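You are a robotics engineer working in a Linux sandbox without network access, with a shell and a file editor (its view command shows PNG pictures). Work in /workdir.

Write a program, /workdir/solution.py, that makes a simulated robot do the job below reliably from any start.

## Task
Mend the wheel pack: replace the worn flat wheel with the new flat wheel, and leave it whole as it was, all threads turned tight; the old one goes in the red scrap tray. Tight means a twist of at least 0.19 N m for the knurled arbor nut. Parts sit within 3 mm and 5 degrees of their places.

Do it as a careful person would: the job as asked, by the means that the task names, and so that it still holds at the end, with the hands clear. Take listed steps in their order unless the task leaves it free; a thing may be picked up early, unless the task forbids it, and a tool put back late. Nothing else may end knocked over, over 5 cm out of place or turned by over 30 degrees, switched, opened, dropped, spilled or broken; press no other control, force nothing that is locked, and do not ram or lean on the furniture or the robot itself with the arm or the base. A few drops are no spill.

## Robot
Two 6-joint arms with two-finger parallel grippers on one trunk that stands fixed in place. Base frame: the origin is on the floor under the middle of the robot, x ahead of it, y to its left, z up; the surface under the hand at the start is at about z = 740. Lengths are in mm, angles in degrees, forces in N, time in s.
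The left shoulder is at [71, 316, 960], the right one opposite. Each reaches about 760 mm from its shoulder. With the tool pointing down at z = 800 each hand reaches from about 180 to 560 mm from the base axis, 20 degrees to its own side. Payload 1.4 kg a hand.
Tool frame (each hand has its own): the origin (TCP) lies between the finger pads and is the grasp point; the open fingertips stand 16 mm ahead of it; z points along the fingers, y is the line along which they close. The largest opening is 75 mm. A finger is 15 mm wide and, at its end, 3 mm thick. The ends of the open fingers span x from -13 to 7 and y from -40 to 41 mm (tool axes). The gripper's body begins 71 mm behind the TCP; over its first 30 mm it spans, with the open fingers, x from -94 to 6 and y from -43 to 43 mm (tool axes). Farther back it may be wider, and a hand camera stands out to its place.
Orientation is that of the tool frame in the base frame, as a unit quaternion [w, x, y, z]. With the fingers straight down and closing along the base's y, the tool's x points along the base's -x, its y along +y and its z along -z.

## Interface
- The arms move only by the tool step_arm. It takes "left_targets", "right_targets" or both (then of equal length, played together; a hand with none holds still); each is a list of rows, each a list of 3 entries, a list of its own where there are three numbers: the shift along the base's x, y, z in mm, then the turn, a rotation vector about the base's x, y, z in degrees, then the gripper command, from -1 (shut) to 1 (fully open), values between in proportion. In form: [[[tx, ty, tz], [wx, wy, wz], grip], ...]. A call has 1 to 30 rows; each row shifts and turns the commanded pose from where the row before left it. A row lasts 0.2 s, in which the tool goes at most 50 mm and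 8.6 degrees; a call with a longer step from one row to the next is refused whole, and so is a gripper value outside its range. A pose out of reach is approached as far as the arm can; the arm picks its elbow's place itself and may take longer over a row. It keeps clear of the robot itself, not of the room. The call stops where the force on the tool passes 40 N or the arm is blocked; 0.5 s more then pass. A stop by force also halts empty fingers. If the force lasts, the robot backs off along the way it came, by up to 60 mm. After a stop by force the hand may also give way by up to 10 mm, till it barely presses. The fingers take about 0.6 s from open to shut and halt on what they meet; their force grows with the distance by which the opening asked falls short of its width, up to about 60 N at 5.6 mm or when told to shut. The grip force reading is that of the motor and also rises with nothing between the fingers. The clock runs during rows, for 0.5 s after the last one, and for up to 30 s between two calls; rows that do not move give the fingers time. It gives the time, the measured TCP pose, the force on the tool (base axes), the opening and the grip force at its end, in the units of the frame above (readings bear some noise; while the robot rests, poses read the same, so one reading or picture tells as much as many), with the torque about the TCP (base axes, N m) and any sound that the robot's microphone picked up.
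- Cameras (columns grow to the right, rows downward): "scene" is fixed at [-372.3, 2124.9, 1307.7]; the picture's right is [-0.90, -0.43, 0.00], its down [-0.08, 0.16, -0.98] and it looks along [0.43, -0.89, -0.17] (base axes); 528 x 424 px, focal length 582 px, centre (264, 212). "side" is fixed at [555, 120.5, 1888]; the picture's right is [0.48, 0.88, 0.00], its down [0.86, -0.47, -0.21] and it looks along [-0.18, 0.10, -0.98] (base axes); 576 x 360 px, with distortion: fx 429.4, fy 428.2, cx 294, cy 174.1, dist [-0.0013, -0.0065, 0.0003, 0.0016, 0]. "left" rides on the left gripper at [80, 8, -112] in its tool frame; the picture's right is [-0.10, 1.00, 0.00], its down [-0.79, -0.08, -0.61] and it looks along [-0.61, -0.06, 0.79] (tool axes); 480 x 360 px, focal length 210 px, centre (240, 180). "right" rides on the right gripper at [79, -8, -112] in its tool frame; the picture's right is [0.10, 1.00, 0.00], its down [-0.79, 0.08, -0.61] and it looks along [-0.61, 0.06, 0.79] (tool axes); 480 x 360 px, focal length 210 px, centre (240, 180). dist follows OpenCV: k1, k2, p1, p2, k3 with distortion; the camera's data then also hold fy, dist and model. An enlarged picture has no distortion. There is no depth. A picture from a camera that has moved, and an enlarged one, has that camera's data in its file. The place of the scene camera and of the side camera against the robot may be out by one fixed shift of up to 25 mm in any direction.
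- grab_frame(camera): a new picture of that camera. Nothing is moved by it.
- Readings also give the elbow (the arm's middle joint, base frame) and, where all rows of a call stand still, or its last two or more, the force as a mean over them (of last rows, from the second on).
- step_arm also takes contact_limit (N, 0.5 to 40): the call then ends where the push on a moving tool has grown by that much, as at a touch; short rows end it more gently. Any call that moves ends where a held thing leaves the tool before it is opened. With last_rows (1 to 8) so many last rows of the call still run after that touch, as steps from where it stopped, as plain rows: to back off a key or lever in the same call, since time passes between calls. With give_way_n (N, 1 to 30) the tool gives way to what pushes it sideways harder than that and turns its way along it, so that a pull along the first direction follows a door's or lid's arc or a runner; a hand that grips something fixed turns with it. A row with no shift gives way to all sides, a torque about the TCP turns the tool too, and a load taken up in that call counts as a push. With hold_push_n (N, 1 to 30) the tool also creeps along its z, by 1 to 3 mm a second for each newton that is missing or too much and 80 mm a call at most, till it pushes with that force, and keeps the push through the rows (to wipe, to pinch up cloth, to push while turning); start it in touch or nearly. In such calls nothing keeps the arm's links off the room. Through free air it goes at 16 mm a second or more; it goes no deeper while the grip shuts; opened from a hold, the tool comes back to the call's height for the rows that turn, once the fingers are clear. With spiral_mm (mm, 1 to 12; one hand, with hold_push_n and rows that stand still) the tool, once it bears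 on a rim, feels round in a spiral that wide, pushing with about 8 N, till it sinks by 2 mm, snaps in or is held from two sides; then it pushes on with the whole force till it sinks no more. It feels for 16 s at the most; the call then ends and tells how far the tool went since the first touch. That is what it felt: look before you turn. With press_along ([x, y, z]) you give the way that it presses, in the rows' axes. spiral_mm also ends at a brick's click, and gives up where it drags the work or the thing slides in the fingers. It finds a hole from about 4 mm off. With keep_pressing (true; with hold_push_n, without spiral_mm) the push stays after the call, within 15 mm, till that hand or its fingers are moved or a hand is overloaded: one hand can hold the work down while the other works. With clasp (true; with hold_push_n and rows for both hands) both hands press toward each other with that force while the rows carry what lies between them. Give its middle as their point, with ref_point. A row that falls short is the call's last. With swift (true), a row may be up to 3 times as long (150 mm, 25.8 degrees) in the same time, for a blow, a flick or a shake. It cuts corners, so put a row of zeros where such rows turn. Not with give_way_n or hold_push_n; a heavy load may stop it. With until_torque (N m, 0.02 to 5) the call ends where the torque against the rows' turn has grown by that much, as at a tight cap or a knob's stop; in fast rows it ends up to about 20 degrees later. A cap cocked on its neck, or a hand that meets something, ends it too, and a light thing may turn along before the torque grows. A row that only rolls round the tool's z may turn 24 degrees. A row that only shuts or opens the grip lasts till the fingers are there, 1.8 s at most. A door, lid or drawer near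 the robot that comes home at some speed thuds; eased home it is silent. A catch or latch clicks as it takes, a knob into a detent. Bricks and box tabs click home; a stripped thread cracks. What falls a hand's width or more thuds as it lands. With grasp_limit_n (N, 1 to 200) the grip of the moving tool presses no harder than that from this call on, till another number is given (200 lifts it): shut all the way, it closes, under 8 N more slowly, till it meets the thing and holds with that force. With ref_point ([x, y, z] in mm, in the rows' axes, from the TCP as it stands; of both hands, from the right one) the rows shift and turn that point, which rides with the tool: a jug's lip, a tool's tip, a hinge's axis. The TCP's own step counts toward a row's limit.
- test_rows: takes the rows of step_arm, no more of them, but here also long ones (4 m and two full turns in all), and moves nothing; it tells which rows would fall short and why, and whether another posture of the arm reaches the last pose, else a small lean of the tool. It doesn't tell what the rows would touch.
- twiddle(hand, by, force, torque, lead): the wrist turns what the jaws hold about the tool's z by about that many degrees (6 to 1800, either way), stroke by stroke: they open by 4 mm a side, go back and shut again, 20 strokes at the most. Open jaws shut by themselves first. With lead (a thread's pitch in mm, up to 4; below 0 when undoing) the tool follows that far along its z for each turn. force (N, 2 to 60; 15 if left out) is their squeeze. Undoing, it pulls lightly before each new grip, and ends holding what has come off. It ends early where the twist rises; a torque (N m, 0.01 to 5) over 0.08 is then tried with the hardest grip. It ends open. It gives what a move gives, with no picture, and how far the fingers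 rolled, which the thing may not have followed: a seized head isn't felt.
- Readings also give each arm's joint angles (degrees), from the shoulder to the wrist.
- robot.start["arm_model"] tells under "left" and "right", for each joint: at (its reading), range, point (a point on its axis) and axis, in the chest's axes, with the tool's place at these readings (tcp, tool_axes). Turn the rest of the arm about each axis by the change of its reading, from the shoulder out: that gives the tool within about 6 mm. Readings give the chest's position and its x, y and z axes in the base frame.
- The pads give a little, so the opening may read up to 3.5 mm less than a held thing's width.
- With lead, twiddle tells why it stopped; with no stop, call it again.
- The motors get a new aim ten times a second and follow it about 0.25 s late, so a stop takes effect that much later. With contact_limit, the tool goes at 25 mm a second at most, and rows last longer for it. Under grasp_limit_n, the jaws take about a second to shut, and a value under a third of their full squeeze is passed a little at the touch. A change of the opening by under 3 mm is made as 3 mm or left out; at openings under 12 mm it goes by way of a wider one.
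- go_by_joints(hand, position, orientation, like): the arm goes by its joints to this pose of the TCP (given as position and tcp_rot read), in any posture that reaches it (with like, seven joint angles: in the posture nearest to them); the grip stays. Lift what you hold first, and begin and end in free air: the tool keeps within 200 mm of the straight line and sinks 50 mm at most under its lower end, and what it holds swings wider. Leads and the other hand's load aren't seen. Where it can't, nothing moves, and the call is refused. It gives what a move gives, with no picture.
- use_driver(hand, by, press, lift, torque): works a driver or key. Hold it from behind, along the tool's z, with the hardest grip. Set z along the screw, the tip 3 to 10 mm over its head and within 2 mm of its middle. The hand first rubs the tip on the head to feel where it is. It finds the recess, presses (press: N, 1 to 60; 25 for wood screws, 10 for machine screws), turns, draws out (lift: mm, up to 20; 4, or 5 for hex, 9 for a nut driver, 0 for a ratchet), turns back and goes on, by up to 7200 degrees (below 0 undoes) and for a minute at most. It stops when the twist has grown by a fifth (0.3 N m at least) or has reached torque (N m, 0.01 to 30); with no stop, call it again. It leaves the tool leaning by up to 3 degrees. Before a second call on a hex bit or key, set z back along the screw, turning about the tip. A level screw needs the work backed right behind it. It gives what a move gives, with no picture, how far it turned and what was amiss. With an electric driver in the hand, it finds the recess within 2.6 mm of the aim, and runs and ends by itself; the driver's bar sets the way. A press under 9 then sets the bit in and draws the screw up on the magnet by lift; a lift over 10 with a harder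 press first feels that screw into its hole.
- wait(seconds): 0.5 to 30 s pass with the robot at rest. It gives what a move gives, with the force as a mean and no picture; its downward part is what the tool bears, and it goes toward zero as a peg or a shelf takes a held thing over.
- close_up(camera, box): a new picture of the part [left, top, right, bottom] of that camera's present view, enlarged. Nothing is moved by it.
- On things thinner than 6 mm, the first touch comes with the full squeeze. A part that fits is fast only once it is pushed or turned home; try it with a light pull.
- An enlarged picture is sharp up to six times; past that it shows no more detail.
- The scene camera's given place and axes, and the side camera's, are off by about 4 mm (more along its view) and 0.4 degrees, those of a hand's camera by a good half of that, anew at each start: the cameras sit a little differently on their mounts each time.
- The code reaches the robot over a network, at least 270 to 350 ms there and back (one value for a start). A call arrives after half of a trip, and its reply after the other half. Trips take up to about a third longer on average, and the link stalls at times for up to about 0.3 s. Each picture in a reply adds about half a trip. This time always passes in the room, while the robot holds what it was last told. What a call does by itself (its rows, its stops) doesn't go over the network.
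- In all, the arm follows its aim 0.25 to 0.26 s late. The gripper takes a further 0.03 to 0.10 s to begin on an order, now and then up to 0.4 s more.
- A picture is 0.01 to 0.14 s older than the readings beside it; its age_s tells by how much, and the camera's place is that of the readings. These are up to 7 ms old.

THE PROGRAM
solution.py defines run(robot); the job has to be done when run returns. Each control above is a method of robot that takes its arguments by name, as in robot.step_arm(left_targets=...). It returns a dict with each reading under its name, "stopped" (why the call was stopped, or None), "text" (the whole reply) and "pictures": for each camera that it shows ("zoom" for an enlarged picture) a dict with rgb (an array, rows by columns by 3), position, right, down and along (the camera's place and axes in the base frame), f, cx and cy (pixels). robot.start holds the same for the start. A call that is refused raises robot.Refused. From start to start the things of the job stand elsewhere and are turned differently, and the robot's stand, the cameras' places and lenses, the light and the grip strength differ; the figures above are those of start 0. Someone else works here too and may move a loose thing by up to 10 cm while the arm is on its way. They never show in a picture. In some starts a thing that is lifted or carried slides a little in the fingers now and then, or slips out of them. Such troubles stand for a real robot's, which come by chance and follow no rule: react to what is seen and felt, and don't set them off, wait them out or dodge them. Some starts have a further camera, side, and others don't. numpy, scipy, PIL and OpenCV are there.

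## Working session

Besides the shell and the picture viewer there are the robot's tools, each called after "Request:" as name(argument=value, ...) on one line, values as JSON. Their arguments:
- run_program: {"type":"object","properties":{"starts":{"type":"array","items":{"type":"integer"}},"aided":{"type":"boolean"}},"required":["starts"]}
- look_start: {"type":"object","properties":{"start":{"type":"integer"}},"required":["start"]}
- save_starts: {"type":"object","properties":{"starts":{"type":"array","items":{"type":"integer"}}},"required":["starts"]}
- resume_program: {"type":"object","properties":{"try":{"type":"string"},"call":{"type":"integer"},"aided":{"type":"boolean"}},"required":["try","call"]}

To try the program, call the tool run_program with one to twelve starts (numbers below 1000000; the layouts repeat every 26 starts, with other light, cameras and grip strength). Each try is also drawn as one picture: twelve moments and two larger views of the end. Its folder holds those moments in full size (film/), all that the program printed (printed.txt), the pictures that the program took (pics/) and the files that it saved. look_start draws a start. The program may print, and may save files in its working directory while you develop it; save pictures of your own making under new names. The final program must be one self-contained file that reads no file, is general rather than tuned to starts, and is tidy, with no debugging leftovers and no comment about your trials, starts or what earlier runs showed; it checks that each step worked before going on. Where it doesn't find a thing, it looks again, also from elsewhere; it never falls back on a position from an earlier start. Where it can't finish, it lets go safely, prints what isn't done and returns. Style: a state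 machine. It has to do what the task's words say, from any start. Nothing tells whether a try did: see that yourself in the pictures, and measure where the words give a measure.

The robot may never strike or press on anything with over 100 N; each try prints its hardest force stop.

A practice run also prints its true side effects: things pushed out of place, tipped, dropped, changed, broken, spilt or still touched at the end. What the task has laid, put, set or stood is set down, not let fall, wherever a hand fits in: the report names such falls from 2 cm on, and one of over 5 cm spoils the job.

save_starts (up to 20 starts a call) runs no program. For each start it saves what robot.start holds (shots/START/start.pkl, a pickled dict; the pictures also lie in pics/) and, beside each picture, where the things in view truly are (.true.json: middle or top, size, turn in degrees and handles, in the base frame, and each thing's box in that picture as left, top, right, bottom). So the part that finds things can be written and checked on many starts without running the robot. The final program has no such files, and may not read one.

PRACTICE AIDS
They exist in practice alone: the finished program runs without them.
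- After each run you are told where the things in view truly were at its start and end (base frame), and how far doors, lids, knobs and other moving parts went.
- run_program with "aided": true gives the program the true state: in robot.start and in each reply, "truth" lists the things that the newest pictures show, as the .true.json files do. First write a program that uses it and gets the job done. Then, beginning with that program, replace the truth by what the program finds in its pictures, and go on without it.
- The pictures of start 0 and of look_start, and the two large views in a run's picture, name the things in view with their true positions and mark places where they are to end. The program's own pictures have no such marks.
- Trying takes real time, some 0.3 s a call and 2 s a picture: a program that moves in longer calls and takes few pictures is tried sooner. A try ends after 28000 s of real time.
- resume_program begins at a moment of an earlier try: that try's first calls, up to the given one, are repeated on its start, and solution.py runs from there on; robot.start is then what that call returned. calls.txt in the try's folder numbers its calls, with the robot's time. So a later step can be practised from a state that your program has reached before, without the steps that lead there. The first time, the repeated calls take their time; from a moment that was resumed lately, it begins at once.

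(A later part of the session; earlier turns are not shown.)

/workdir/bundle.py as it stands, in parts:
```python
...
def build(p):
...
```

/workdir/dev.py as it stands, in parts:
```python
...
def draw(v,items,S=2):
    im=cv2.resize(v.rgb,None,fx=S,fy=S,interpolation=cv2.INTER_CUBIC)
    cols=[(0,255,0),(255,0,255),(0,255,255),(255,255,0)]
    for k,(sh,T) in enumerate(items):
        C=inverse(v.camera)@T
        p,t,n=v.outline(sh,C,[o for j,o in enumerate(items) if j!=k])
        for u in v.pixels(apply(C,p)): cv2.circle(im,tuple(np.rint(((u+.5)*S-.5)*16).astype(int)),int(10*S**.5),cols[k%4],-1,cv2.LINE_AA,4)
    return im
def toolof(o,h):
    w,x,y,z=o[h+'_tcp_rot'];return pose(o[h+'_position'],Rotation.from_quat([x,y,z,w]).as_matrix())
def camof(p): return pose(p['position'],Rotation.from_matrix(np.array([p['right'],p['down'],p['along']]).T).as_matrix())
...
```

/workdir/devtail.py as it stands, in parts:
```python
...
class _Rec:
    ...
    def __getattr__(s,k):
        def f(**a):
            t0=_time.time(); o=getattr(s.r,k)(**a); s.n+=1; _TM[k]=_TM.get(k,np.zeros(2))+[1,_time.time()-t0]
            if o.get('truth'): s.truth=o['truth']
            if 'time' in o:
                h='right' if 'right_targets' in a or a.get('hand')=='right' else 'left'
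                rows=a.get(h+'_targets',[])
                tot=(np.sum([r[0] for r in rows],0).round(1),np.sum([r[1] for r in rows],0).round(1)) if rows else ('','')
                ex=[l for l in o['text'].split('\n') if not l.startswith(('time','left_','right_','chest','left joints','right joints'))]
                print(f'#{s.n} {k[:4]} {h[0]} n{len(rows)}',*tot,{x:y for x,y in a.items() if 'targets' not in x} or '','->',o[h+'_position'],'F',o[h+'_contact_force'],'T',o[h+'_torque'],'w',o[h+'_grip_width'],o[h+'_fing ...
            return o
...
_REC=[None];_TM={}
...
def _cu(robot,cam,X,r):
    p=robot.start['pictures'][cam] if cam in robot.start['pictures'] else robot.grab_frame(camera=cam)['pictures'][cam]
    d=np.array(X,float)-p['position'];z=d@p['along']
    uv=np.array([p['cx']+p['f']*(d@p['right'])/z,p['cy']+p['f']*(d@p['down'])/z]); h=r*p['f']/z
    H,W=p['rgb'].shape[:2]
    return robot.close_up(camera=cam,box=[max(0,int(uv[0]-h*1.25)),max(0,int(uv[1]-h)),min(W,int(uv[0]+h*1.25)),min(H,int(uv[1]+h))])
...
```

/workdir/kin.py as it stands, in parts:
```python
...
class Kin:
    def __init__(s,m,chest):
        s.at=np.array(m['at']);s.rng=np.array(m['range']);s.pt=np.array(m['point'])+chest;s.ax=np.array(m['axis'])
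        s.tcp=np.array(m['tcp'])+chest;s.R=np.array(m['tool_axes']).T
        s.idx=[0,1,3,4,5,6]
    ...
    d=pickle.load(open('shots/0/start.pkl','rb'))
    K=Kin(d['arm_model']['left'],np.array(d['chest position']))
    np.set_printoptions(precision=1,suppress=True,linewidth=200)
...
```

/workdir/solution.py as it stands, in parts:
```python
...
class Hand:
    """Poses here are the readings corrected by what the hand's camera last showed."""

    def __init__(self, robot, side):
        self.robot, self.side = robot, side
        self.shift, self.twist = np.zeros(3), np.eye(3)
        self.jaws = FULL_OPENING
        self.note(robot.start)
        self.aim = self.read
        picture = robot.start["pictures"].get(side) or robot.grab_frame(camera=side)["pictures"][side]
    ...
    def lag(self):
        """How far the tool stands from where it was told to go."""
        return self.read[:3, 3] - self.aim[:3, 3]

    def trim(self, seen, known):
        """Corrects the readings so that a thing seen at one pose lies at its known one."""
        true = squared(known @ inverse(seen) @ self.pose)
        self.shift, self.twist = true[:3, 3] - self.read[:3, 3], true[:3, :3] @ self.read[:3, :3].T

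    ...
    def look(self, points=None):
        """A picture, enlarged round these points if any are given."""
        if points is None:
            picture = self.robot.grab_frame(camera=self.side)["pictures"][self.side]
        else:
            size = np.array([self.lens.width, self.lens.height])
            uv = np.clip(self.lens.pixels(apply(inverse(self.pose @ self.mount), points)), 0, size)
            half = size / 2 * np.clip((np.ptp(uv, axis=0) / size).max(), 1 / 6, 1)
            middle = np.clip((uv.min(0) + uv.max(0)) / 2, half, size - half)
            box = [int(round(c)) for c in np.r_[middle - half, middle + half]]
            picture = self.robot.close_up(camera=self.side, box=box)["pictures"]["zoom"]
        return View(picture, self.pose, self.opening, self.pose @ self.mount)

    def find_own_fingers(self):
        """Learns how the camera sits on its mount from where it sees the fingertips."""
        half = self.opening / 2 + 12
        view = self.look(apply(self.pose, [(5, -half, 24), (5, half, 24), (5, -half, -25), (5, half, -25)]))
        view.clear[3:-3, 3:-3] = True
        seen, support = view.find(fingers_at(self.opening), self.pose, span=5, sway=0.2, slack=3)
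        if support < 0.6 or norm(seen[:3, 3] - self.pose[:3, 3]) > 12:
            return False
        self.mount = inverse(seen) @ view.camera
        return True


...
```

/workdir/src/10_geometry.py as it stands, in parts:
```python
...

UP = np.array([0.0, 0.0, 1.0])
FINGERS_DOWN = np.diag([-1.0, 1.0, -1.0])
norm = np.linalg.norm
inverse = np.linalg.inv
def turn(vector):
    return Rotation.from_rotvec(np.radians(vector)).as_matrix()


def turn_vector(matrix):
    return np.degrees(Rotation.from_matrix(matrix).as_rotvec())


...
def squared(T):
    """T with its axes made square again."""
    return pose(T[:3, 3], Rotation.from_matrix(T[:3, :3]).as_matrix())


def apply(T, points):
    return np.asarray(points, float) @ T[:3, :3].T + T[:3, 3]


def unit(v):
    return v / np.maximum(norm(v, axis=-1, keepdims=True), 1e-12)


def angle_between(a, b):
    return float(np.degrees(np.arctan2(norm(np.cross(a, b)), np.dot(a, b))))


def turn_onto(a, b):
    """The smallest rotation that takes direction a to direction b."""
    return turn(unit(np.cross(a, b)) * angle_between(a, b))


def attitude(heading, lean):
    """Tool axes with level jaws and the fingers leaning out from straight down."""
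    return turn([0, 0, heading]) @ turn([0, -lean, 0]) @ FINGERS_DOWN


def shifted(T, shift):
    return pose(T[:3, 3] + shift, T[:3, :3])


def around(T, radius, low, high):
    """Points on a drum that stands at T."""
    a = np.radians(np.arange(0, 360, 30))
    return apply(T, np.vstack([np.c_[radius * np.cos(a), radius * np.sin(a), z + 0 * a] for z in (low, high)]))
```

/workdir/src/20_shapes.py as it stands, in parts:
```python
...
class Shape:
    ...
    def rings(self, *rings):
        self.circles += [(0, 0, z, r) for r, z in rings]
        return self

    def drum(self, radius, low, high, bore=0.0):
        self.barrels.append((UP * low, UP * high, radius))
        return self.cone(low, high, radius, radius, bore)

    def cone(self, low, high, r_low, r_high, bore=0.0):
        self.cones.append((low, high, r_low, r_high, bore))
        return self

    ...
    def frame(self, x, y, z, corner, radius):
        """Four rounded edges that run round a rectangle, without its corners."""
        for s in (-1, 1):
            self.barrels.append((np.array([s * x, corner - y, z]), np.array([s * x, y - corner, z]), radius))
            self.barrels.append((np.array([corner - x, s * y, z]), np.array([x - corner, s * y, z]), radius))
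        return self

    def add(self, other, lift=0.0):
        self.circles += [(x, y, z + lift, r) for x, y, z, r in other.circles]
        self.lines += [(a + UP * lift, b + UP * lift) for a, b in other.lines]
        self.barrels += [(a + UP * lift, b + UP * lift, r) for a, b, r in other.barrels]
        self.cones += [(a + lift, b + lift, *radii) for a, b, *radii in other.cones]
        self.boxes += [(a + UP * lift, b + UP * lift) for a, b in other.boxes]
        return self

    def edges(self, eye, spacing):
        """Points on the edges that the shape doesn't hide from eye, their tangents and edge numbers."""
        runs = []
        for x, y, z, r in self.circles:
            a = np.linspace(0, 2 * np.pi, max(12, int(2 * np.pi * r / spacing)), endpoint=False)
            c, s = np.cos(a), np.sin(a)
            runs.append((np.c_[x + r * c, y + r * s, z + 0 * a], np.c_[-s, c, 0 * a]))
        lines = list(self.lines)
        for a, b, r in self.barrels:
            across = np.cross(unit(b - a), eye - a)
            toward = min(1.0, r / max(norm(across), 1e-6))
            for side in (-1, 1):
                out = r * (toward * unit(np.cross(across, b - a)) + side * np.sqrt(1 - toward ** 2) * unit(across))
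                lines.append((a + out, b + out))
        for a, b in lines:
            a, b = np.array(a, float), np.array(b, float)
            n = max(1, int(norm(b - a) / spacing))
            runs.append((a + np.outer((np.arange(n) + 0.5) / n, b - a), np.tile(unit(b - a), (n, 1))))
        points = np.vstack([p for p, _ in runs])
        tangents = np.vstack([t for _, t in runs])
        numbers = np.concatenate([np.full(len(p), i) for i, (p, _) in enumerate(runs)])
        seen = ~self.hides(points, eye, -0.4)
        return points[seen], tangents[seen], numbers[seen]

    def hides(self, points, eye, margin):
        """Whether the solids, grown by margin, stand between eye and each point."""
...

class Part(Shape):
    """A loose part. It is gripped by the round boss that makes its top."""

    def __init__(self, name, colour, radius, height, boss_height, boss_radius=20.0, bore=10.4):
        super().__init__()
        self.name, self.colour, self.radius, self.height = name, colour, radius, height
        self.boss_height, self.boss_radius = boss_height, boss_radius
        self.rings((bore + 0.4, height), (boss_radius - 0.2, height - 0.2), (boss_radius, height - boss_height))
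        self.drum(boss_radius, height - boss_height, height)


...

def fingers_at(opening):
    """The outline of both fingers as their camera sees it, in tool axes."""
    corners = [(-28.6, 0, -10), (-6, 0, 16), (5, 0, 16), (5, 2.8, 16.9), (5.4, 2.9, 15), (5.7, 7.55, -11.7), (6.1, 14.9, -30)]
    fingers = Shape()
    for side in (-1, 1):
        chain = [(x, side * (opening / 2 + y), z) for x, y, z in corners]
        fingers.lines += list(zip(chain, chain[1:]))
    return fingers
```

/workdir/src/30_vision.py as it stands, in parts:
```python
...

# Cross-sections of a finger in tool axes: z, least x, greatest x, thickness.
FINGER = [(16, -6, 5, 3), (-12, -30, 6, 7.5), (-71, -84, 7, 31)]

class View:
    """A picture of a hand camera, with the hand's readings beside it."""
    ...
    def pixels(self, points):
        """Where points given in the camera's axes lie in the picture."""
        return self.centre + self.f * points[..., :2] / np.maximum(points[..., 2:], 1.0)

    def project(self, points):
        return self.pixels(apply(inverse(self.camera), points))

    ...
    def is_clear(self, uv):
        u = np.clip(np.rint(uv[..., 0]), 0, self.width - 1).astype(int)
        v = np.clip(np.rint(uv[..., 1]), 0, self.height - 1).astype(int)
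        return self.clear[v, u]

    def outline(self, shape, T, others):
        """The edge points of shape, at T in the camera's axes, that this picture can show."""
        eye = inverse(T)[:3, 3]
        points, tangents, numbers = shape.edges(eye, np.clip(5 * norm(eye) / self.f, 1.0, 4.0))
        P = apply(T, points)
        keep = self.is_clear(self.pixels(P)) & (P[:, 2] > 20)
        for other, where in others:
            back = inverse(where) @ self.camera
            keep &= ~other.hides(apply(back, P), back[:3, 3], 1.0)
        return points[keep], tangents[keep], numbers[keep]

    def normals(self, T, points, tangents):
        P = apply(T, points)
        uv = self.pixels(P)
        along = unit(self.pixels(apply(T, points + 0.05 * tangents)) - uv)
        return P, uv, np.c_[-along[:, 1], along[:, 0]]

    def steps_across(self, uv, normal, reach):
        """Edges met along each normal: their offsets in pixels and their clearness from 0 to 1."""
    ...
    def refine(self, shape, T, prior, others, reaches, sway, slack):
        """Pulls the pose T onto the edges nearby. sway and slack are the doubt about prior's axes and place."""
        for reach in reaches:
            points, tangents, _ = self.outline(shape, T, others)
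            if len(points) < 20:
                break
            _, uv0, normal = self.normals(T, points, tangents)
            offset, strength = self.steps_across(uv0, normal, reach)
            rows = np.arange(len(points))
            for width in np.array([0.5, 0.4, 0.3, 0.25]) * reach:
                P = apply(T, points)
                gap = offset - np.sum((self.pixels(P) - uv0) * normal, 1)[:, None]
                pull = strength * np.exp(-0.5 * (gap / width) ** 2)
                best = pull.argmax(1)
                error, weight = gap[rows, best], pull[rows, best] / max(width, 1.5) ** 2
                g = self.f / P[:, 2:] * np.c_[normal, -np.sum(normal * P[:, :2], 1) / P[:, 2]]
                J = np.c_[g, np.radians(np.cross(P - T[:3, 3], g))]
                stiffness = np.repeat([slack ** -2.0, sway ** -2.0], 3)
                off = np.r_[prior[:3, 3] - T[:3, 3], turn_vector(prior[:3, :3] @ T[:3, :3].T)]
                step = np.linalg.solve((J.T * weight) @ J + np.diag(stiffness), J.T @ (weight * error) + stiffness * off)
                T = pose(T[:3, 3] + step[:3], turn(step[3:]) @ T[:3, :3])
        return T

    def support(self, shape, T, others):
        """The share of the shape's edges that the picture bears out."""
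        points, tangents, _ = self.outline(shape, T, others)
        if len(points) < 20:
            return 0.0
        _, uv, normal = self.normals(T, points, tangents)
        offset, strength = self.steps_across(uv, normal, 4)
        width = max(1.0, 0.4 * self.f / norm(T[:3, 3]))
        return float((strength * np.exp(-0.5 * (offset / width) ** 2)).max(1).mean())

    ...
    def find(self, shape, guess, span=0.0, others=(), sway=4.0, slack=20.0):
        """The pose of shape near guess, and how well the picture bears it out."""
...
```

```bash
cd /workdir; cat > src/05_head.py <<'E'
"""Replaces the worn flat wheel of the wheel pack and scraps the old one.

The arms' readings are some millimetres and degrees off, so every grip and
every fit is steered by the hand's own camera: the known shapes of the things
are laid on the edges in its picture. The work is a state machine (class Job).
"""

E
python3 - <<'E'
f='/workdir/src/10_geometry.py';s=open(f).read()
s=s.replace("return Rotation.from_rotvec(np.radians(vector)).as_matrix()","return cv2.Rodrigues(np.radians(np.asarray(vector, float)))[0]")
s=s.replace("UP = np.array","TABLE = 740.0\nUP = np.array")
s+='''def standing(place, height=0.0):
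    """The upright pose over a place on the table."""
    return pose([place[0], place[1], TABLE + height])


def unspun(T):
    """The pose of a round thing, without the turn about its own axis."""
    return pose(T[:3, 3], turn_onto(UP, T[:3, 2]))


def tilt(T):
    return angle_between(UP, T[:3, 2])


'''
open(f,'w').write(s)
f='/workdir/src/20_shapes.py';s=open(f).read()
a=s.index("class Part(Shape):");b=s.index("def fingers_at")
s=s[:a]+'''class Thing(Shape):
    """Something on the table. band is the ring that bears its colour: inner radius, outer radius, height."""

    def __init__(self, name, colour, band, radius, height):
        super().__init__()
        self.name, self.colour, self.band, self.radius, self.height = name, colour, band, radius, height
        self.grip_level = None

    def hub(self, foot, grip_level):
        """Adds the bored boss that makes a part's top. The fingertips reach down to grip_level on it."""
        self.grip_level, top = grip_level, self.height
        self.rings((BORE + 1, top), (BORE, top - 1), (BORE, 1), (19.35, top), (20, top - 0.65), (20, foot))
        return self.drum(20, foot, top, BORE)


def flat_wheel(name, colour):
    wheel = Thing(name, colour, (43, 50, 10), 50, 21).hub(9.8, 12)
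    return wheel.rings((50, 0), (50, 9.8), (43, 9.8)).drum(50, 0, 9.8, BORE)


def bevel_wheel():
    wheel = Thing("bevel wheel", "brown", (36, 44, 7), 45, 18).hub(8, 10)
    return wheel.rings((45, 0), (41, 8), (36, 8)).cone(0, 8, 45, 41, BORE)


def dish_wheel():
    wheel = Thing("dish wheel", "red", (37, 40, 8.8), 40, 16).hub(5.8, 8)
    return wheel.rings((40, 8.8), (37, 8.8), (33, 5.8)).cone(0, 5.8, 31, 37, BORE).cone(5.8, 8.8, 37, 40, 37)


def arbor_nut():
    nut = Thing("knurled arbor nut", "dark", (9, 18, 12), 19, 16)
    nut.grip_level = 4.5
    return nut.rings((18.7, 1.1), (18.7, 15.1), (18, 16), (8.9, 16), (8.25, 15.4)).drum(18.8, 0.5, 15.8, 8.25)


def scrap_tray():
    tray = Thing("red scrap tray", "red", (0, 66, 10), 95, 22)
    tray.frame(68.5, 73.5, 20.5, 12, 1.5).frame(67, 72, 3, 12, 3)
    for s in (-1, 1):
        tray.box((s * 68.5 - 1.2, -70, 0), (s * 68.5 + 1.2, 70, 21))
        tray.box((-65, s * 73.5 - 1.2, 0), (65, s * 73.5 + 1.2, 21))
    return tray.box((-68, -73, 1), (68, 73, 7))


BORE = 10.2
SEAT = 44.0
SHOULDER = 107.0
ARBOR_TOP = 119.0
PITCH = 1.5
TRAY_FLOOR = 4.0

NEW = flat_wheel("new flat wheel", "green")
WORN = flat_wheel("worn flat wheel", "dark")
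BEVEL = bevel_wheel()
SPACER = Thing("thick spacer", "blue", (12, 19, 9), 20, 10).hub(0.65, 2.5)
THIN_SPACER = Thing("thin spacer", None, None, 20, 8).hub(0.65, None)
DISH = dish_wheel()
NUT = arbor_nut()
TRAY = scrap_tray()
WORN_PACK = [WORN, BEVEL, SPACER, DISH, NUT]
MENDED_PACK = [NEW, BEVEL, SPACER, DISH, NUT]


def top_of(parts):
    return SEAT + sum(part.height for part in parts)


def stand_with(parts):
    """The bolted-down stand with these parts on its arbor, lowest first."""
    stand = Thing("wheel pack", "blue", (45, 70, 14), 85, 125)
    stand.frame(52.2, 62.1, 10.6, 3, 2.6).frame(52.2, 62.1, 2.6, 3, 2.6).box((-54.3, -64.3, 0.7), (54.3, 64.3, 13.3))
    stand.circles += [(x, y, z, r) for x in (-42.1, 42.1) for y in (-52.1, 52.1) for z, r in ((14.2, 5.45), (16.6, 3.25))]
    stand.rings((29, 13.9), (29, 18.25), (27.5, 20), (25, 20), (25, 35.3), (24.4, 36))
    stand.drum(29, 14, 18.25).drum(25, 20, 35.3).add(THIN_SPACER, SEAT - THIN_SPACER.height)
    stand.drum(10, SEAT, SHOULDER).drum(7.8, SHOULDER + 2, ARBOR_TOP - 1.5).rings((10, SHOULDER), (6.2, ARBOR_TOP))
    for i, part in enumerate(parts):
        stand.add(part, top_of(parts[:i]))
    return stand


'''+s[b:]
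s=s.replace("corners = [(-28.6, 0, -10), (-6, 0, 16), (5, 0, 16), (5, 2.8, 16.9), (5.4, 2.9, 15), (5.7, 7.55, -11.7), (6.1, 14.9, -30)]","corners = [(-28.1, 0, -13), (-5.5, 0, 13), (5.5, 0, 13), (5.5, 2.8, 13.9),\n               (5.9, 2.9, 12), (6.2, 7.55, -14.7), (6.6, 14.9, -33)]")
s=s.replace(", their tangents and edge numbers.",", and their tangents.").replace("        numbers = np.concatenate([np.full(len(p), i) for i, (p, _) in enumerate(runs)])\n","").replace(", numbers[seen]","")
open(f,'w').write(s)
f='/workdir/src/30_vision.py';s=open(f).read()
s=s.replace("points, tangents, numbers = shape","points, tangents = shape").replace(", numbers[keep]","").replace("points, tangents, _ = self.outline","points, tangents = self.outline")
s=s.replace("FINGER = [(16, -6, 5, 3), (-12, -30, 6, 7.5), (-71, -84, 7, 31)]","FINGER = [(13, -5.5, 5.5, 3), (-15, -30, 6.5, 7.5), (-71, -84, 7.5, 31)]")
s=s.rstrip()+'''

    def colour(self, name):
        """Which pixels have this colour."""
        hue, saturation, value = cv2.split(cv2.cvtColor(self.rgb.astype(np.float32) / 255, cv2.COLOR_RGB2HSV))
        woody = (hue > 22) & (hue < 55) & (saturation > 0.25) & self.clear
        wood = [np.median(c[woody]) for c in (hue, saturation, value)] if woody.mean() > 0.03 else (35, 0.5, 0.75)
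        if name == "wood":
            return (np.abs(hue - wood[0]) < 13) & (saturation > 0.55 * wood[1]) & (value > 0.45 * wood[2])
        if name == "dark":
            return (value < 0.55 * wood[2]) & (saturation * value < 0.16)
        low, high, least = {"red": (-25, 14, 0.35), "brown": (8, wood[0] - 6, 0.3),
                            "green": (80, 175, 0.22), "blue": (190, 240, 0.35)}[name]
        return ((hue - low) % 360 < high - low) & (saturation > least) & (value > 0.1)

    def sample(self, mask, points, others=()):
        """Whether each point shows in the mask, and whether it shows in the picture at all."""
        uv = self.project(points)
        shown = self.is_clear(uv) & (apply(inverse(self.camera), points)[:, 2] > 20)
        for other, where in others:
            back = inverse(where)
            shown &= ~other.hides(apply(back, points), apply(back, self.camera[:3, 3]), 3.0)
        u, v = np.rint(uv[shown]).astype(int).T
        hit = np.zeros(len(points), bool)
        hit[shown] = mask[v, u]
        return hit, shown

    def has_colour(self, thing, T, others=()):
        inner, outer, level = thing.band
        hit, shown = self.sample(self.colour(thing.colour), around(T, 0.35 * inner + 0.65 * outer, level, level), others)
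        return hit.sum() >= 0.4 * shown.sum()


'''
open(f,'w').write(s)
f='/workdir/dev.py';s=open(f).read()
s=s.replace("p,t,n=v.outline","p,t=v.outline");open(f,'w').write(s)
E
cat > src/35_table.py <<'E'
# --------------------------------------------------------------------------
# A map of the table: where it is bare, and how high things stand on it.
# --------------------------------------------------------------------------

class TableMap:
    CELL = 4.0
    CORNER = np.array([120.0, -760.0])
    SIZE = (200, 380)

    def __init__(self):
        self.xy = self.CORNER + self.CELL * np.moveaxis(np.indices(self.SIZE), 0, -1)
        self.bare = np.zeros(self.SIZE, bool)
        self.seen = np.zeros(self.SIZE, bool)

    def lay_out(self, view, colour, level, others):
        """The cells that show this colour at this height over the table, and those in view."""
        points = np.c_[self.xy.reshape(-1, 2), np.full(self.bare.size, TABLE + level)]
        hit, shown = view.sample(view.colour(colour), points, others)
        shown &= norm(points - view.camera[:3, 3], axis=1) < 2.6 * (view.camera[2, 3] - TABLE)
        return (hit & shown).reshape(self.SIZE), shown.reshape(self.SIZE)

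    def update(self, sights):
        """Redraws what these views show. Each comes with the things that block its sight."""
        layers = [self.lay_out(view, "wood", 0, others) for view, others in sights]
        bare, seen = np.any([hit for hit, _ in layers], 0), np.any([shown for _, shown in layers], 0)
        cluttered = ndimage.binary_opening(seen & ~bare, np.ones((3, 3)))
        self.bare = np.where(seen, ~cluttered, self.bare)
        self.seen |= seen

    def distance(self, place):
        return norm(self.xy - place[:2], axis=2)

    def at(self, layer, points):
        cells = np.clip(np.rint((points[..., :2] - self.CORNER) / self.CELL), 0, np.array(self.SIZE) - 1).astype(int)
        return layer[cells[..., 0], cells[..., 1]]

    def vacate(self, place, radius):
        """Marks as bare the place from which a thing was taken."""
        self.bare |= (self.distance(place) < radius) & self.top()

    def top(self):
        """The cells of the table's top, bare or not."""
        top = np.zeros(self.SIZE, np.uint8)
        patches, count = ndimage.label(ndimage.binary_opening(self.bare, iterations=3))
        if count:
            largest = patches == np.bincount(patches[patches > 0]).argmax()
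            cv2.fillConvexPoly(top, cv2.convexHull(np.argwhere(largest)[:, ::-1].astype(np.int32)), 1)
        return top.astype(bool)

    def room(self, things):
        """Each cell's distance from the nearest thing or edge of the table."""
        room = ndimage.distance_transform_edt(self.bare) * self.CELL
        for thing, T in things:
            room = np.minimum(room, self.distance(T[:3, 3]) - max(thing.radius, 35))
        return room

    def heights(self, things, without=None):
        """How high things stand over and near each cell. An unknown thing counts as the taller, the wider it is."""
        unknown = self.seen & ~self.bare & ndimage.binary_erosion(self.top(), iterations=4)
        for thing, T in things:
            unknown &= self.distance(T[:3, 3]) > thing.radius + 20
        unknown = ndimage.binary_opening(unknown, np.ones((5, 5)))
        heights = unknown * np.maximum(65, 2 * self.CELL * ndimage.distance_transform_edt(unknown))
        for thing, T in things:
            if thing is without:
                continue
            local = (self.xy - T[:2, 3]) @ T[:2, :2]
            for _, high, r_low, r_high, _ in thing.cones:
                heights = np.maximum(heights, high * (norm(local, axis=2) < max(r_low, r_high)))
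            for low, high in thing.boxes:
                heights = np.maximum(heights, high[2] * np.all((local > low[:2] - 2) & (local < high[:2] + 2), 2))
        return cv2.dilate(heights.astype(np.float32), cv2.getStructuringElement(cv2.MORPH_ELLIPSE, (7, 7)))

    def likely_places(self, view, thing, others):
        """The places where the view shows a band of the thing's colour and size, the likeliest first."""
        inner, outer, level = thing.band
        hit, shown = self.lay_out(view, thing.colour, level, others)
        n = int((outer + 30) / self.CELL)
        r = norm(np.indices((2 * n + 1, 2 * n + 1)) - n, axis=0) * self.CELL

        def share(low, high):
            ring = ((r >= low) & (r <= high)).astype(np.float32)
            hits, cells = (cv2.filter2D(m.astype(np.float32), -1, ring, borderType=cv2.BORDER_CONSTANT) for m in (hit, shown))
            return hits / np.maximum(cells, 0.5 * ring.sum() + 1)

        score = share(inner - 3, outer + 3) - share(outer + 14, outer + 28) - share(0, inner - 16)
        peaks = np.argwhere((score == ndimage.maximum_filter(score, 15)) & (score > 0.1))
        places = []
        for cell in sorted(map(tuple, peaks), key=lambda c: -score[c]):
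            if all(norm(self.xy[cell] - other) > 30 for other in places):
                places.append(self.xy[cell])
        return places


'''
E
sed -i '$d' src/35_table.py
cat > src/40_hand.py <<'E'
# --------------------------------------------------------------------------
# One arm with its gripper and camera.
# --------------------------------------------------------------------------

FULL_OPENING = 75.0
FINGERTIP = np.array([5.5, 0.0, 13.0])
# Points on the underside of the fingers, the gripper's body and the camera, in tool axes.
FINGER_POINTS = np.array([(x, side * y, z) for side in (-1, 1) for z, back, y in
                          ((13, -6, 31), (-15, -30, 36), (-45, -55, 48), (-71, -94, 58), (-71, -94, 20))
                          for x in np.linspace(back, 6, 4)])
CAMERA_POINTS = np.array([(x, y, z) for x, z in ((40, -112), (70, -98), (98, -104), (116, -126)) for y in (-26, 0, 26)])


class Setback(Exception):
    """A step didn't work. The job takes stock and tries again."""


class Arm:
    """Tells from the arm's model which poses it reaches."""

    STRAIGHTEST_ELBOW = 24.0

    def __init__(self, model, chest):
        self.home, self.limits = np.array(model["at"], float), np.array(model["range"], float)
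        self.points, self.axes = apply(chest, model["point"]), np.array(model["axis"], float) @ chest[:3, :3].T
        self.tool = squared(chest @ pose(model["tcp"], np.array(model["tool_axes"], float).T))
        self.moving = [i for i, axis in enumerate(self.axes) if norm(axis) > 0.5]
        self.base = self.points[0]

    def forward(self, angles):
        """The tool's pose, and how it changes with each joint."""
        T, hinges = np.eye(4), []
        for i in self.moving:
            hinges.append((T[:3, :3] @ self.axes[i], apply(T, self.points[i])))
            R = turn(unit(self.axes[i]) * (angles[i] - self.home[i]))
            T = T @ pose(self.points[i] - R @ self.points[i], R)
        T = T @ self.tool
        axes, points = (np.array(column) for column in zip(*hinges))
        return T, np.c_[np.cross(axes, T[:3, 3] - points), 200 * axes].T

    def margin(self, goal):
        """The degrees that the tightest joint has left at this pose; below 0 where it is out of reach."""
        angles = np.array([0.0, 40, 0, 90, 50, 90, 0])
        for _ in range(25):
            T, J = self.forward(angles)
            error = np.r_[goal[:3, 3] - T[:3, 3], 200 * cv2.Rodrigues(goal[:3, :3] @ T[:3, :3].T)[0].ravel()]
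            if norm(error) < 0.3:
                left = np.minimum(angles - self.limits[:, 0], self.limits[:, 1] - angles)[self.moving]
                return min(left.min(), angles[3] - self.STRAIGHTEST_ELBOW)
            step = np.degrees(np.linalg.solve(J.T @ J + 25 * np.eye(len(self.moving)), J.T @ error))
            angles[self.moving] += step * min(1.0, 25 / np.abs(step).max())
            angles = np.clip(angles, self.limits[:, 0], self.limits[:, 1])
        return -1.0


class Hand:
    """Poses here are the readings corrected by what the hand's camera last showed."""

    def __init__(self, robot, side):
        start = robot.start
        self.robot, self.side = robot, side
        self.arm = Arm(start["arm_model"][side], pose(start["chest position"], np.array(start["chest axes"], float).T))
        self.outward = 1.0 if side == "left" else -1.0
        self.shift, self.twist = np.zeros(3), np.eye(3)
        self.jaws = FULL_OPENING
        self.part = self.in_hand = None
        self.note(start)
        self.aim = self.read
        self.lens = View(start["pictures"][side], self.read, self.opening)
        self.mount = inverse(self.read) @ self.lens.camera

    def note(self, reply):
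        w, x, y, z = reply[self.side + "_tcp_rot"]
        self.read = pose(reply[self.side + "_position"], Rotation.from_quat([x, y, z, w]).as_matrix())
        self.opening = reply[self.side + "_grip_width"]
        self.torque = np.array(reply[self.side + "_torque"], float)

    def corrected(self, T):
        return pose(T[:3, 3] + self.shift, self.twist @ T[:3, :3])

    @property
    def pose(self):
        return self.corrected(self.read)

    @property
    def lag(self):
        """How far the tool stands from where it was told to go."""
        return self.read[:3, 3] - self.aim[:3, 3]

    @property
    def load(self):
        """The held part with its pose, as a list of the things that block the camera's sight."""
        return [(self.part, self.pose @ self.in_hand)] if self.part else []

    def margin(self, goal):
        return self.arm.margin(pose(goal[:3, 3] - self.shift, self.twist.T @ goal[:3, :3]))

    def bearing(self, place):
        return np.degrees(np.arctan2(place[1] - self.arm.base[1], place[0] - self.arm.base[0]))

    def underside(self):
        points = [FINGER_POINTS, CAMERA_POINTS]
        if self.part:
            points += [around(self.in_hand, share * self.part.radius, 0, 0) for share in (0.5, 1.0)]
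        return np.vstack(points)

    def trim(self, seen, known):
        """Corrects the readings so that a thing seen at one pose lies at its known one."""
        true = squared(known @ inverse(seen) @ self.pose)
        self.shift, self.twist = true[:3, 3] - self.read[:3, 3], true[:3, :3] @ self.read[:3, :3].T

    def level_by(self, seen):
        """Corrects the readings by a thing that lies flat on the table, and gives that thing's pose."""
        R, tool = turn_onto(seen[:3, 2], UP), self.pose[:3, 3]
        known = standing(tool + R @ (seen[:3, 3] - tool)) @ pose(rotation=R @ seen[:3, :3])
        self.trim(seen, known)
        return known

    def row(self, shift=(0, 0, 0), rotation=(0, 0, 0)):
        return [[float(s) for s in shift], [float(r) for r in rotation], 2 * self.jaws / FULL_OPENING - 1]

    def send(self, rows, **options):
        """Plays the rows. Tells whether the twist that was asked for ended them."""
        for first in range(0, len(rows), 30):
            batch = rows[first:first + 30]
            reply = self.robot.step_arm(**{self.side + "_targets": batch}, **options)
            self.note(reply)
            for shift, rotation, _ in batch:
                self.aim = pose(self.aim[:3, 3] + shift, turn(rotation) @ self.aim[:3, :3])
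            stopped = reply["stopped"] or ("out of reach" if "out of reach" in reply["text"] else None)
            if stopped:
                self.aim = self.read
            if self.part and (self.opening < 25 or "left the tool" in (stopped or "")):
                raise Setback(f"the {self.part.name} slipped out of the {self.side} hand")
            if stopped and "until_torque" in options and "torque" in stopped:
                return True
            if stopped:
                raise Setback(f"the {self.side} hand didn't get there: {stopped}")
        return False

    def move(self, *goals, step=30.0, swing=8.5, first=0, fine=False, **options):
        """Goes through the goals on straight lines, after first rows in which only the jaws move.

        A fine move also makes up for the lag that friction has left.
        """
        rows, here = [self.row()] * first, self.corrected(self.aim)
        if fine:
            here = shifted(here, np.clip(0.7 * self.lag, -1.2, 1.2))
        for goal in goals:
            shift = goal[:3, 3] - here[:3, 3]
            rotation = self.twist.T @ turn_vector(goal[:3, :3] @ here[:3, :3].T)
            n = int(max(1, np.ceil(norm(shift) / step), np.ceil(norm(rotation) / swing)))
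            rows += [self.row(shift / n, rotation / n)] * n
            here = goal
        return self.send(rows, **options)

    def shut(self, force):
        """Shuts the jaws. Tells whether they hold something as wide as a hub."""
        self.jaws = 0.0
        self.send([self.row()] * 2, grasp_limit_n=force)
        return 33 < self.opening < 43

    def let_go(self, opening):
        self.part, self.jaws = None, opening
        self.send([self.row()] * 2)

    def look(self, points=None, border=0.0):
        """A picture, enlarged round these points if any are given."""
        if points is None:
            picture = self.robot.grab_frame(camera=self.side)["pictures"][self.side]
        else:
            size = np.array([self.lens.width, self.lens.height])
            P = apply(inverse(self.pose @ self.mount), points)
            uv = np.clip(self.lens.pixels(np.vstack([P - [border, border, 0], P + [border, border, 0]])), 0, size)
            half = size / 2 * np.clip((np.ptp(uv, axis=0) / size).max(), 1 / 6, 1)
            middle = np.clip((uv.min(0) + uv.max(0)) / 2, half, size - half)
            box = [int(round(c)) for c in np.r_[middle - half, middle + half]]
            picture = self.robot.close_up(camera=self.side, box=box)["pictures"]["zoom"]
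        return View(picture, self.pose, self.opening, self.pose @ self.mount)

    def look_at(self, shape, guess, span):
        points, _ = shape.edges((inverse(guess) @ self.pose @ self.mount)[:3, 3], 6.0)
        return self.look(apply(guess, points), span + 2)

    def find_own_fingers(self):
        """Learns how the camera sits on its mount from where it sees the fingertips."""
        half = self.opening / 2 + 12
        view = self.look(apply(self.pose, [(5, y, z) for y in (-half, half) for z in (-25, 24)]))
        view.clear[3:-3, 3:-3] = True
        seen, support = view.find(fingers_at(self.opening), self.pose, span=7, sway=0.2, slack=3)
        if support < 0.65 or norm(seen[:3, 3] - self.pose[:3, 3]) > 14:
            return False
        self.mount = inverse(seen) @ view.camera
        return True

    def study_load(self):
        """Measures how the part sits in the fingers."""
        for span in (5, 14):
            guess = self.pose @ self.in_hand
            seen, support = self.look_at(self.part, guess, span).find(self.part, guess, span, sway=span)
            if support > GOOD_FIT:
                self.in_hand = inverse(self.pose) @ seen
                return
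        raise Setback(f"the {self.part.name} can't be made out in the fingers")


E
sed -i 's/^# Cross-sections of a finger/GOOD_FIT = 0.58\n# Cross-sections of a finger/' src/30_vision.py
cat > src/50_job.py <<'E'
# --------------------------------------------------------------------------
# The job. Each state is a method that does one step, checks it and gives
# the next state.
# --------------------------------------------------------------------------

READY_OPENING = 56.0
CARRY_GRIP = 50.0
NUT_GRIP = 30.0
LEAN = 18.0
NUT_LEAN = 14.0
STEEPEST_FOR_ARBOR = 27.0
TIGHT = 0.19
TIGHTEN_TO = 0.45
MOST_SETBACKS = 14


def grip_on(part, T, heading, lean):
    """The tool's pose for gripping the hub of a part that lies at T."""
    R = attitude(heading, lean)
    behind = np.interp(lean, [LEAN, 45], [4.0, 0.0])
    tip = UP * part.grip_level - turn([0, 0, heading]) @ [behind, 0, 0]
    return unspun(T) @ pose(tip - R @ FINGERTIP, R)


def holding_at(hand, T, heading):
    """The tool's pose that brings the held part upright to the place of T, with this heading."""
    R = turn_onto(hand.in_hand[:3, 2], -UP)
    R = FINGERS_DOWN @ R
    R = turn([0, 0, heading - heading_of(pose(rotation=R))]) @ R
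    return pose(T[:3, 3] - R @ hand.in_hand[:3, 3], R)


def heading_of(T):
    return np.degrees(np.arctan2(-T[0, 1], T[1, 1]))


class Job:
    def __init__(self, robot):
        self.robot = robot
        self.hands = [Hand(robot, "left"), Hand(robot, "right")]
        self.main = self.hands[0]       # the hand that works at the arbor
        self.table = TableMap()
        self.stand = None               # the stand's pose
        self.stack = list(WORN_PACK)    # the parts on the arbor, lowest first
        self.places = {}                # the poses of the loose things on the table
        self.calibrated = set()
        self.scrapped = self.tight = self.inspected = False
        self.setbacks = 0

    def run(self):
        state = self.survey
        while state:
            try:
                state = state()
            except (Setback, self.robot.Refused) as setback:
                print(f"{state.__name__}: {setback}")
                self.setbacks += 1
                state = self.recover if self.setbacks <= MOST_SETBACKS else self.give_up

    # ---- States ----------------------------------------------------------

    def survey(self):
        """Finds the pack, the tray and every part that should lie on the table, and maps the table."""
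        for hand in self.hands:
            self.withdraw(hand)
            if hand not in self.calibrated:
                self.calibrate(hand)
        if self.stand is None:
            self.stand = self.search(stand_with(self.stack))
            self.main = min(self.hands, key=lambda h: norm(h.arm.base[:2] - self.stand[:2, 3]))
        for thing in [TRAY] + self.loose_parts():
            if thing not in self.places:
                self.places[thing] = self.search(thing)
        self.map_table()
        return self.plan

    def plan(self):
        hand = self.carrier()
        if hand and hand.part is WORN and self.heading_for(hand, self.places[TRAY], TRAY) is not None:
            return self.scrap
        if hand:
            return self.slip_on if hand is self.main and hand.part is self.next_on_arbor() else self.set_down
        if WORN in self.stack:
            return self.unscrew if NUT in self.stack else self.pull_off
        if NUT in self.stack and not self.tight:
            return self.screw_on
        return self.pick_up if self.loose_parts() else self.inspect

    def unscrew(self):
        """Turns the nut off, stroke by stroke, till a light pull lifts it."""
        hand, (start, end) = self.main, self.stroke()
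        self.go_over_arbor(start, NUT_LEAN)
        hand.move(self.grip_on_arbor(self.top_level(), start, NUT_LEAN), step=10)
        for _ in range(int(10 * 360 / (end - start))):
            level = self.top_level()
            self.turn_nut(level, start, end)
            if level > ARBOR_TOP - 3.5:
                hand.move(shifted(hand.pose, UP * 6), step=2)
                if hand.lag[2] > -2.5:
                    self.lift_off(level + 6, inverse(self.grip_on_arbor(0, end, NUT_LEAN)) @ self.on_arbor(0))
                    return self.plan
                hand.move(hand.pose)
            self.swing_back(level + PITCH * (end - start) / 360, end, start)
        raise Setback("the nut doesn't come off")

    def pull_off(self):
        """Lifts the topmost part off the arbor."""
        hand, heading = self.main, self.main.bearing(self.stand[:3, 3])
        self.go_over_arbor(heading, LEAN)
        level = self.top_level()
        grip = self.grip_on_arbor(level, heading, LEAN)
        hand.move(shifted(grip, UP * 3), step=12)
        self.close_in(hand, lambda: self.grip_on_arbor(self.top_level(), heading, LEAN))
        if not hand.shut(CARRY_GRIP):
            raise Setback(f"no hold on the {self.stack[-1].name}")
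        self.lift_off(level, inverse(grip) @ self.on_arbor(level))
        return self.plan

    def set_down(self):
        """Lays the held part on the table: where the other hand reaches it too, if that has to carry it on."""
        hand = self.carrier()
        part, other = hand.part, self.other(hand)
        shared = hand is not self.main or part is WORN
        for _ in range(4):
            choice = (shared and self.free_place(hand, other)) or self.free_place(hand)
            if not choice:
                raise Setback(f"no room for the {part.name}")
            place, heading = choice
            self.travel(hand, holding_at(hand, standing(place, 50), heading))
            if self.is_bare(hand, place):
                break
        else:
            raise Setback(f"no bare place for the {part.name}")
        hand.study_load()
        self.places[part] = self.lay(hand, standing(place), heading)
        self.relocate(hand, part, 12)
        return self.plan

    def scrap(self):
        """Lays the worn wheel in the middle of the tray."""
        hand = self.carrier()
        heading = self.heading_for(hand, self.places[TRAY], TRAY)
        short = turn([0, 0, heading]) @ [-45, 0, 70]
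        self.travel(hand, holding_at(hand, shifted(self.places[TRAY], short), heading))
        hand.study_load()
        tray = self.relocate(hand, TRAY, 25)
        hand.move(holding_at(hand, shifted(tray, UP * 45), heading))
        tray = self.relocate(hand, TRAY, 10)
        self.places[WORN] = self.lay(hand, shifted(tray, UP * TRAY_FLOOR), heading)
        self.check_scrapped(hand)
        return self.plan

    def pick_up(self):
        """Takes the part that is due from the table, with the hand that needs it if that one reaches it."""
        part = self.next_from_table()
        hand, heading, lean = self.choose_grip(part)
        hand.jaws = READY_OPENING
        self.travel(hand, shifted(grip_on(part, self.places[part], heading, lean), UP * 35))
        hand.move(shifted(grip_on(part, self.relocate(hand, part, 30), heading, lean), UP * 18))
        hand.move(shifted(grip_on(part, self.relocate(hand, part, 8), heading, lean), UP * 2), step=8)
        self.close_in(hand, lambda: grip_on(part, self.relocate(hand, part, 6), heading, lean))
        if not hand.shut(CARRY_GRIP):
            raise Setback(f"no hold on the {part.name}")
        place = self.places.pop(part)
        hand.part, hand.in_hand = part, inverse(grip_on(part, place, heading, lean)) @ place
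        self.table.vacate(place[:3, 3], part.radius + 15)
        hand.move(shifted(hand.pose, UP * 25), step=8)
        hand.study_load()
        return self.plan

    def slip_on(self):
        """Lines the held part up with the arbor and lowers it to its seat; the nut goes onto the thread's tip."""
        hand, part = self.main, self.main.part
        heading = self.stroke()[1] if part is NUT else hand.bearing(self.stand[:3, 3])
        seat = ARBOR_TOP - 1 if part is NUT else top_of(self.stack)
        self.travel(hand, holding_at(hand, self.on_arbor(ARBOR_TOP + 16), heading))
        self.sight_stand(self.stack, 20)
        for _ in range(4):
            self.line_up(ARBOR_TOP + 4, heading)
            if part is not NUT:
                self.line_up(SHOULDER + 3, heading)
            if self.push_down(seat, heading):
                break
        else:
            raise Setback(f"the {part.name} doesn't go onto the arbor")
        if part is NUT:
            return self.start_thread
        self.stack.append(part)
        hand.move(hand.pose)
        hand.let_go(READY_OPENING)
        hand.move(shifted(hand.pose, UP * 15), step=10)
        if self.top_level() > seat + 1.5:
            raise Setback(f"the {part.name} isn't on its seat")
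        return self.plan

    def start_thread(self):
        """Gives the nut, still held, its first stroke, pressing lightly and keeping it over the arbor."""
        hand, (end, start) = self.main, self.stroke()
        for a, b in zip(np.linspace(start, end, 4), np.linspace(start, end, 4)[1:]):
            headings = np.linspace(a, b, int(np.ceil((a - b) / 8)) + 1)
            hand.move(*[holding_at(hand, self.on_arbor(ARBOR_TOP - 5), h) for h in headings])
            self.sight_stand(self.stack, 6)
            hand.study_load()
        self.stack.append(NUT)
        hand.move(hand.pose)
        hand.let_go(READY_OPENING)
        self.top_level()
        return self.screw_on

    def screw_on(self):
        """Runs the nut down its thread till it is near its seat."""
        hand, (end, start) = self.main, self.stroke()
        lead, seat = PITCH * (start - end) / 360, top_of(self.stack[:-1])
        self.go_over_arbor(start, NUT_LEAN)
        hand.move(self.grip_on_arbor(self.top_level(), start, NUT_LEAN), step=10)
        for _ in range(int(10 * 360 / (start - end))):
            level = self.top_level()
            if level < seat + lead + 1.0:
                return self.tighten
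            self.turn_nut(level, start, end)
            self.swing_back(level - lead, end, start)
        raise Setback("the nut doesn't run down its thread")

    def tighten(self):
        return None

    def inspect(self):
        return None

    def recover(self):
        return None

    def give_up(self):
        return None

    # ---- What is where ---------------------------------------------------

    def other(self, hand):
        return self.hands[1 - self.hands.index(hand)]

    def carrier(self):
        return next((hand for hand in self.hands if hand.part), None)

    def loose_parts(self):
        """The parts that are neither on the arbor, in a hand nor scrapped."""
        taken = self.stack + [hand.part for hand in self.hands] + [WORN] * self.scrapped
        return [part for part in MENDED_PACK + [WORN] if part not in taken]

    def next_on_arbor(self):
        return None if WORN in self.stack or NUT in self.stack else MENDED_PACK[len(self.stack)]

    def next_from_table(self):
        """The worn wheel is scrapped at once if the tray's hand reaches it, else after the pack is mended."""
        if not self.scrapped and (not self.next_on_arbor() or self.grip_for(self.tray_hand(), WORN, self.places[WORN])):
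            return WORN
        return self.next_on_arbor()

    def tray_hand(self):
        return min(self.hands, key=lambda hand: norm(hand.arm.base[:2] - self.places[TRAY][:2, 3]))

    def things(self):
        fixed = [] if self.stand is None else [(stand_with(self.stack), self.stand)]
        return fixed + list(self.places.items())

    def blockers(self, hand, thing):
        """What may stand between the hand's camera and this thing."""
        return hand.load + [(other, T) for other, T in self.things() if other.name != thing.name]

    # ---- Looking ---------------------------------------------------------

    def lookouts(self, hand):
        """Poses from which the hand's camera overlooks the table. The hand rests in the first."""
        for x, y, z, heading, lean in ((300, 320, 1020, -12, 24), (330, 220, 1010, -35, 22), (300, 380, 1010, 20, 18),
                                       (420, 260, 1000, -10, 26), (260, 280, 1000, -10, 5)):
            yield pose([x, hand.outward * y, z], attitude(hand.outward * heading, lean))

    def calibrate(self, hand):
        for lookout in self.lookouts(hand):
            self.travel(hand, lookout)
            if hand.find_own_fingers():
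                self.calibrated.add(hand)
                return
        raise Setback(f"the {hand.side} camera doesn't show its fingers")

    def map_table(self):
        for hand in self.hands:
            self.withdraw(hand)
        self.table.update([(hand.look(), hand.load + self.things()) for hand in self.hands])

    def search(self, thing):
        """Looks for a thing all over the table, from one lookout after another."""
        for lookouts in zip(*(self.lookouts(hand) for hand in self.hands)):
            leads = []
            for hand, lookout in zip(self.hands, lookouts):
                self.travel(hand, lookout, alone=False)
                places = self.table.likely_places(hand.look(), thing, self.blockers(hand, thing))
                leads += [(rank, norm(place - hand.arm.base[:2]), hand, place) for rank, place in enumerate(places[:3])]
            for _, _, hand, place in sorted(leads, key=lambda lead: lead[:2]):
                seen = self.recognise(hand, thing, standing(place), 35, any_turn=True)
                if seen is not None:
                    return hand.level_by(seen) if thing.boxes else seen
        raise Setback(f"the {thing.name} is nowhere to be seen")

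    def recognise(self, hand, thing, guess, span, any_turn=False):
        """The pose of the thing near guess, or None if it isn't there."""
        view, others = hand.look_at(thing, guess, span), self.blockers(hand, thing)
        turns = range(0, 180, 12) if any_turn and thing.boxes else [0]
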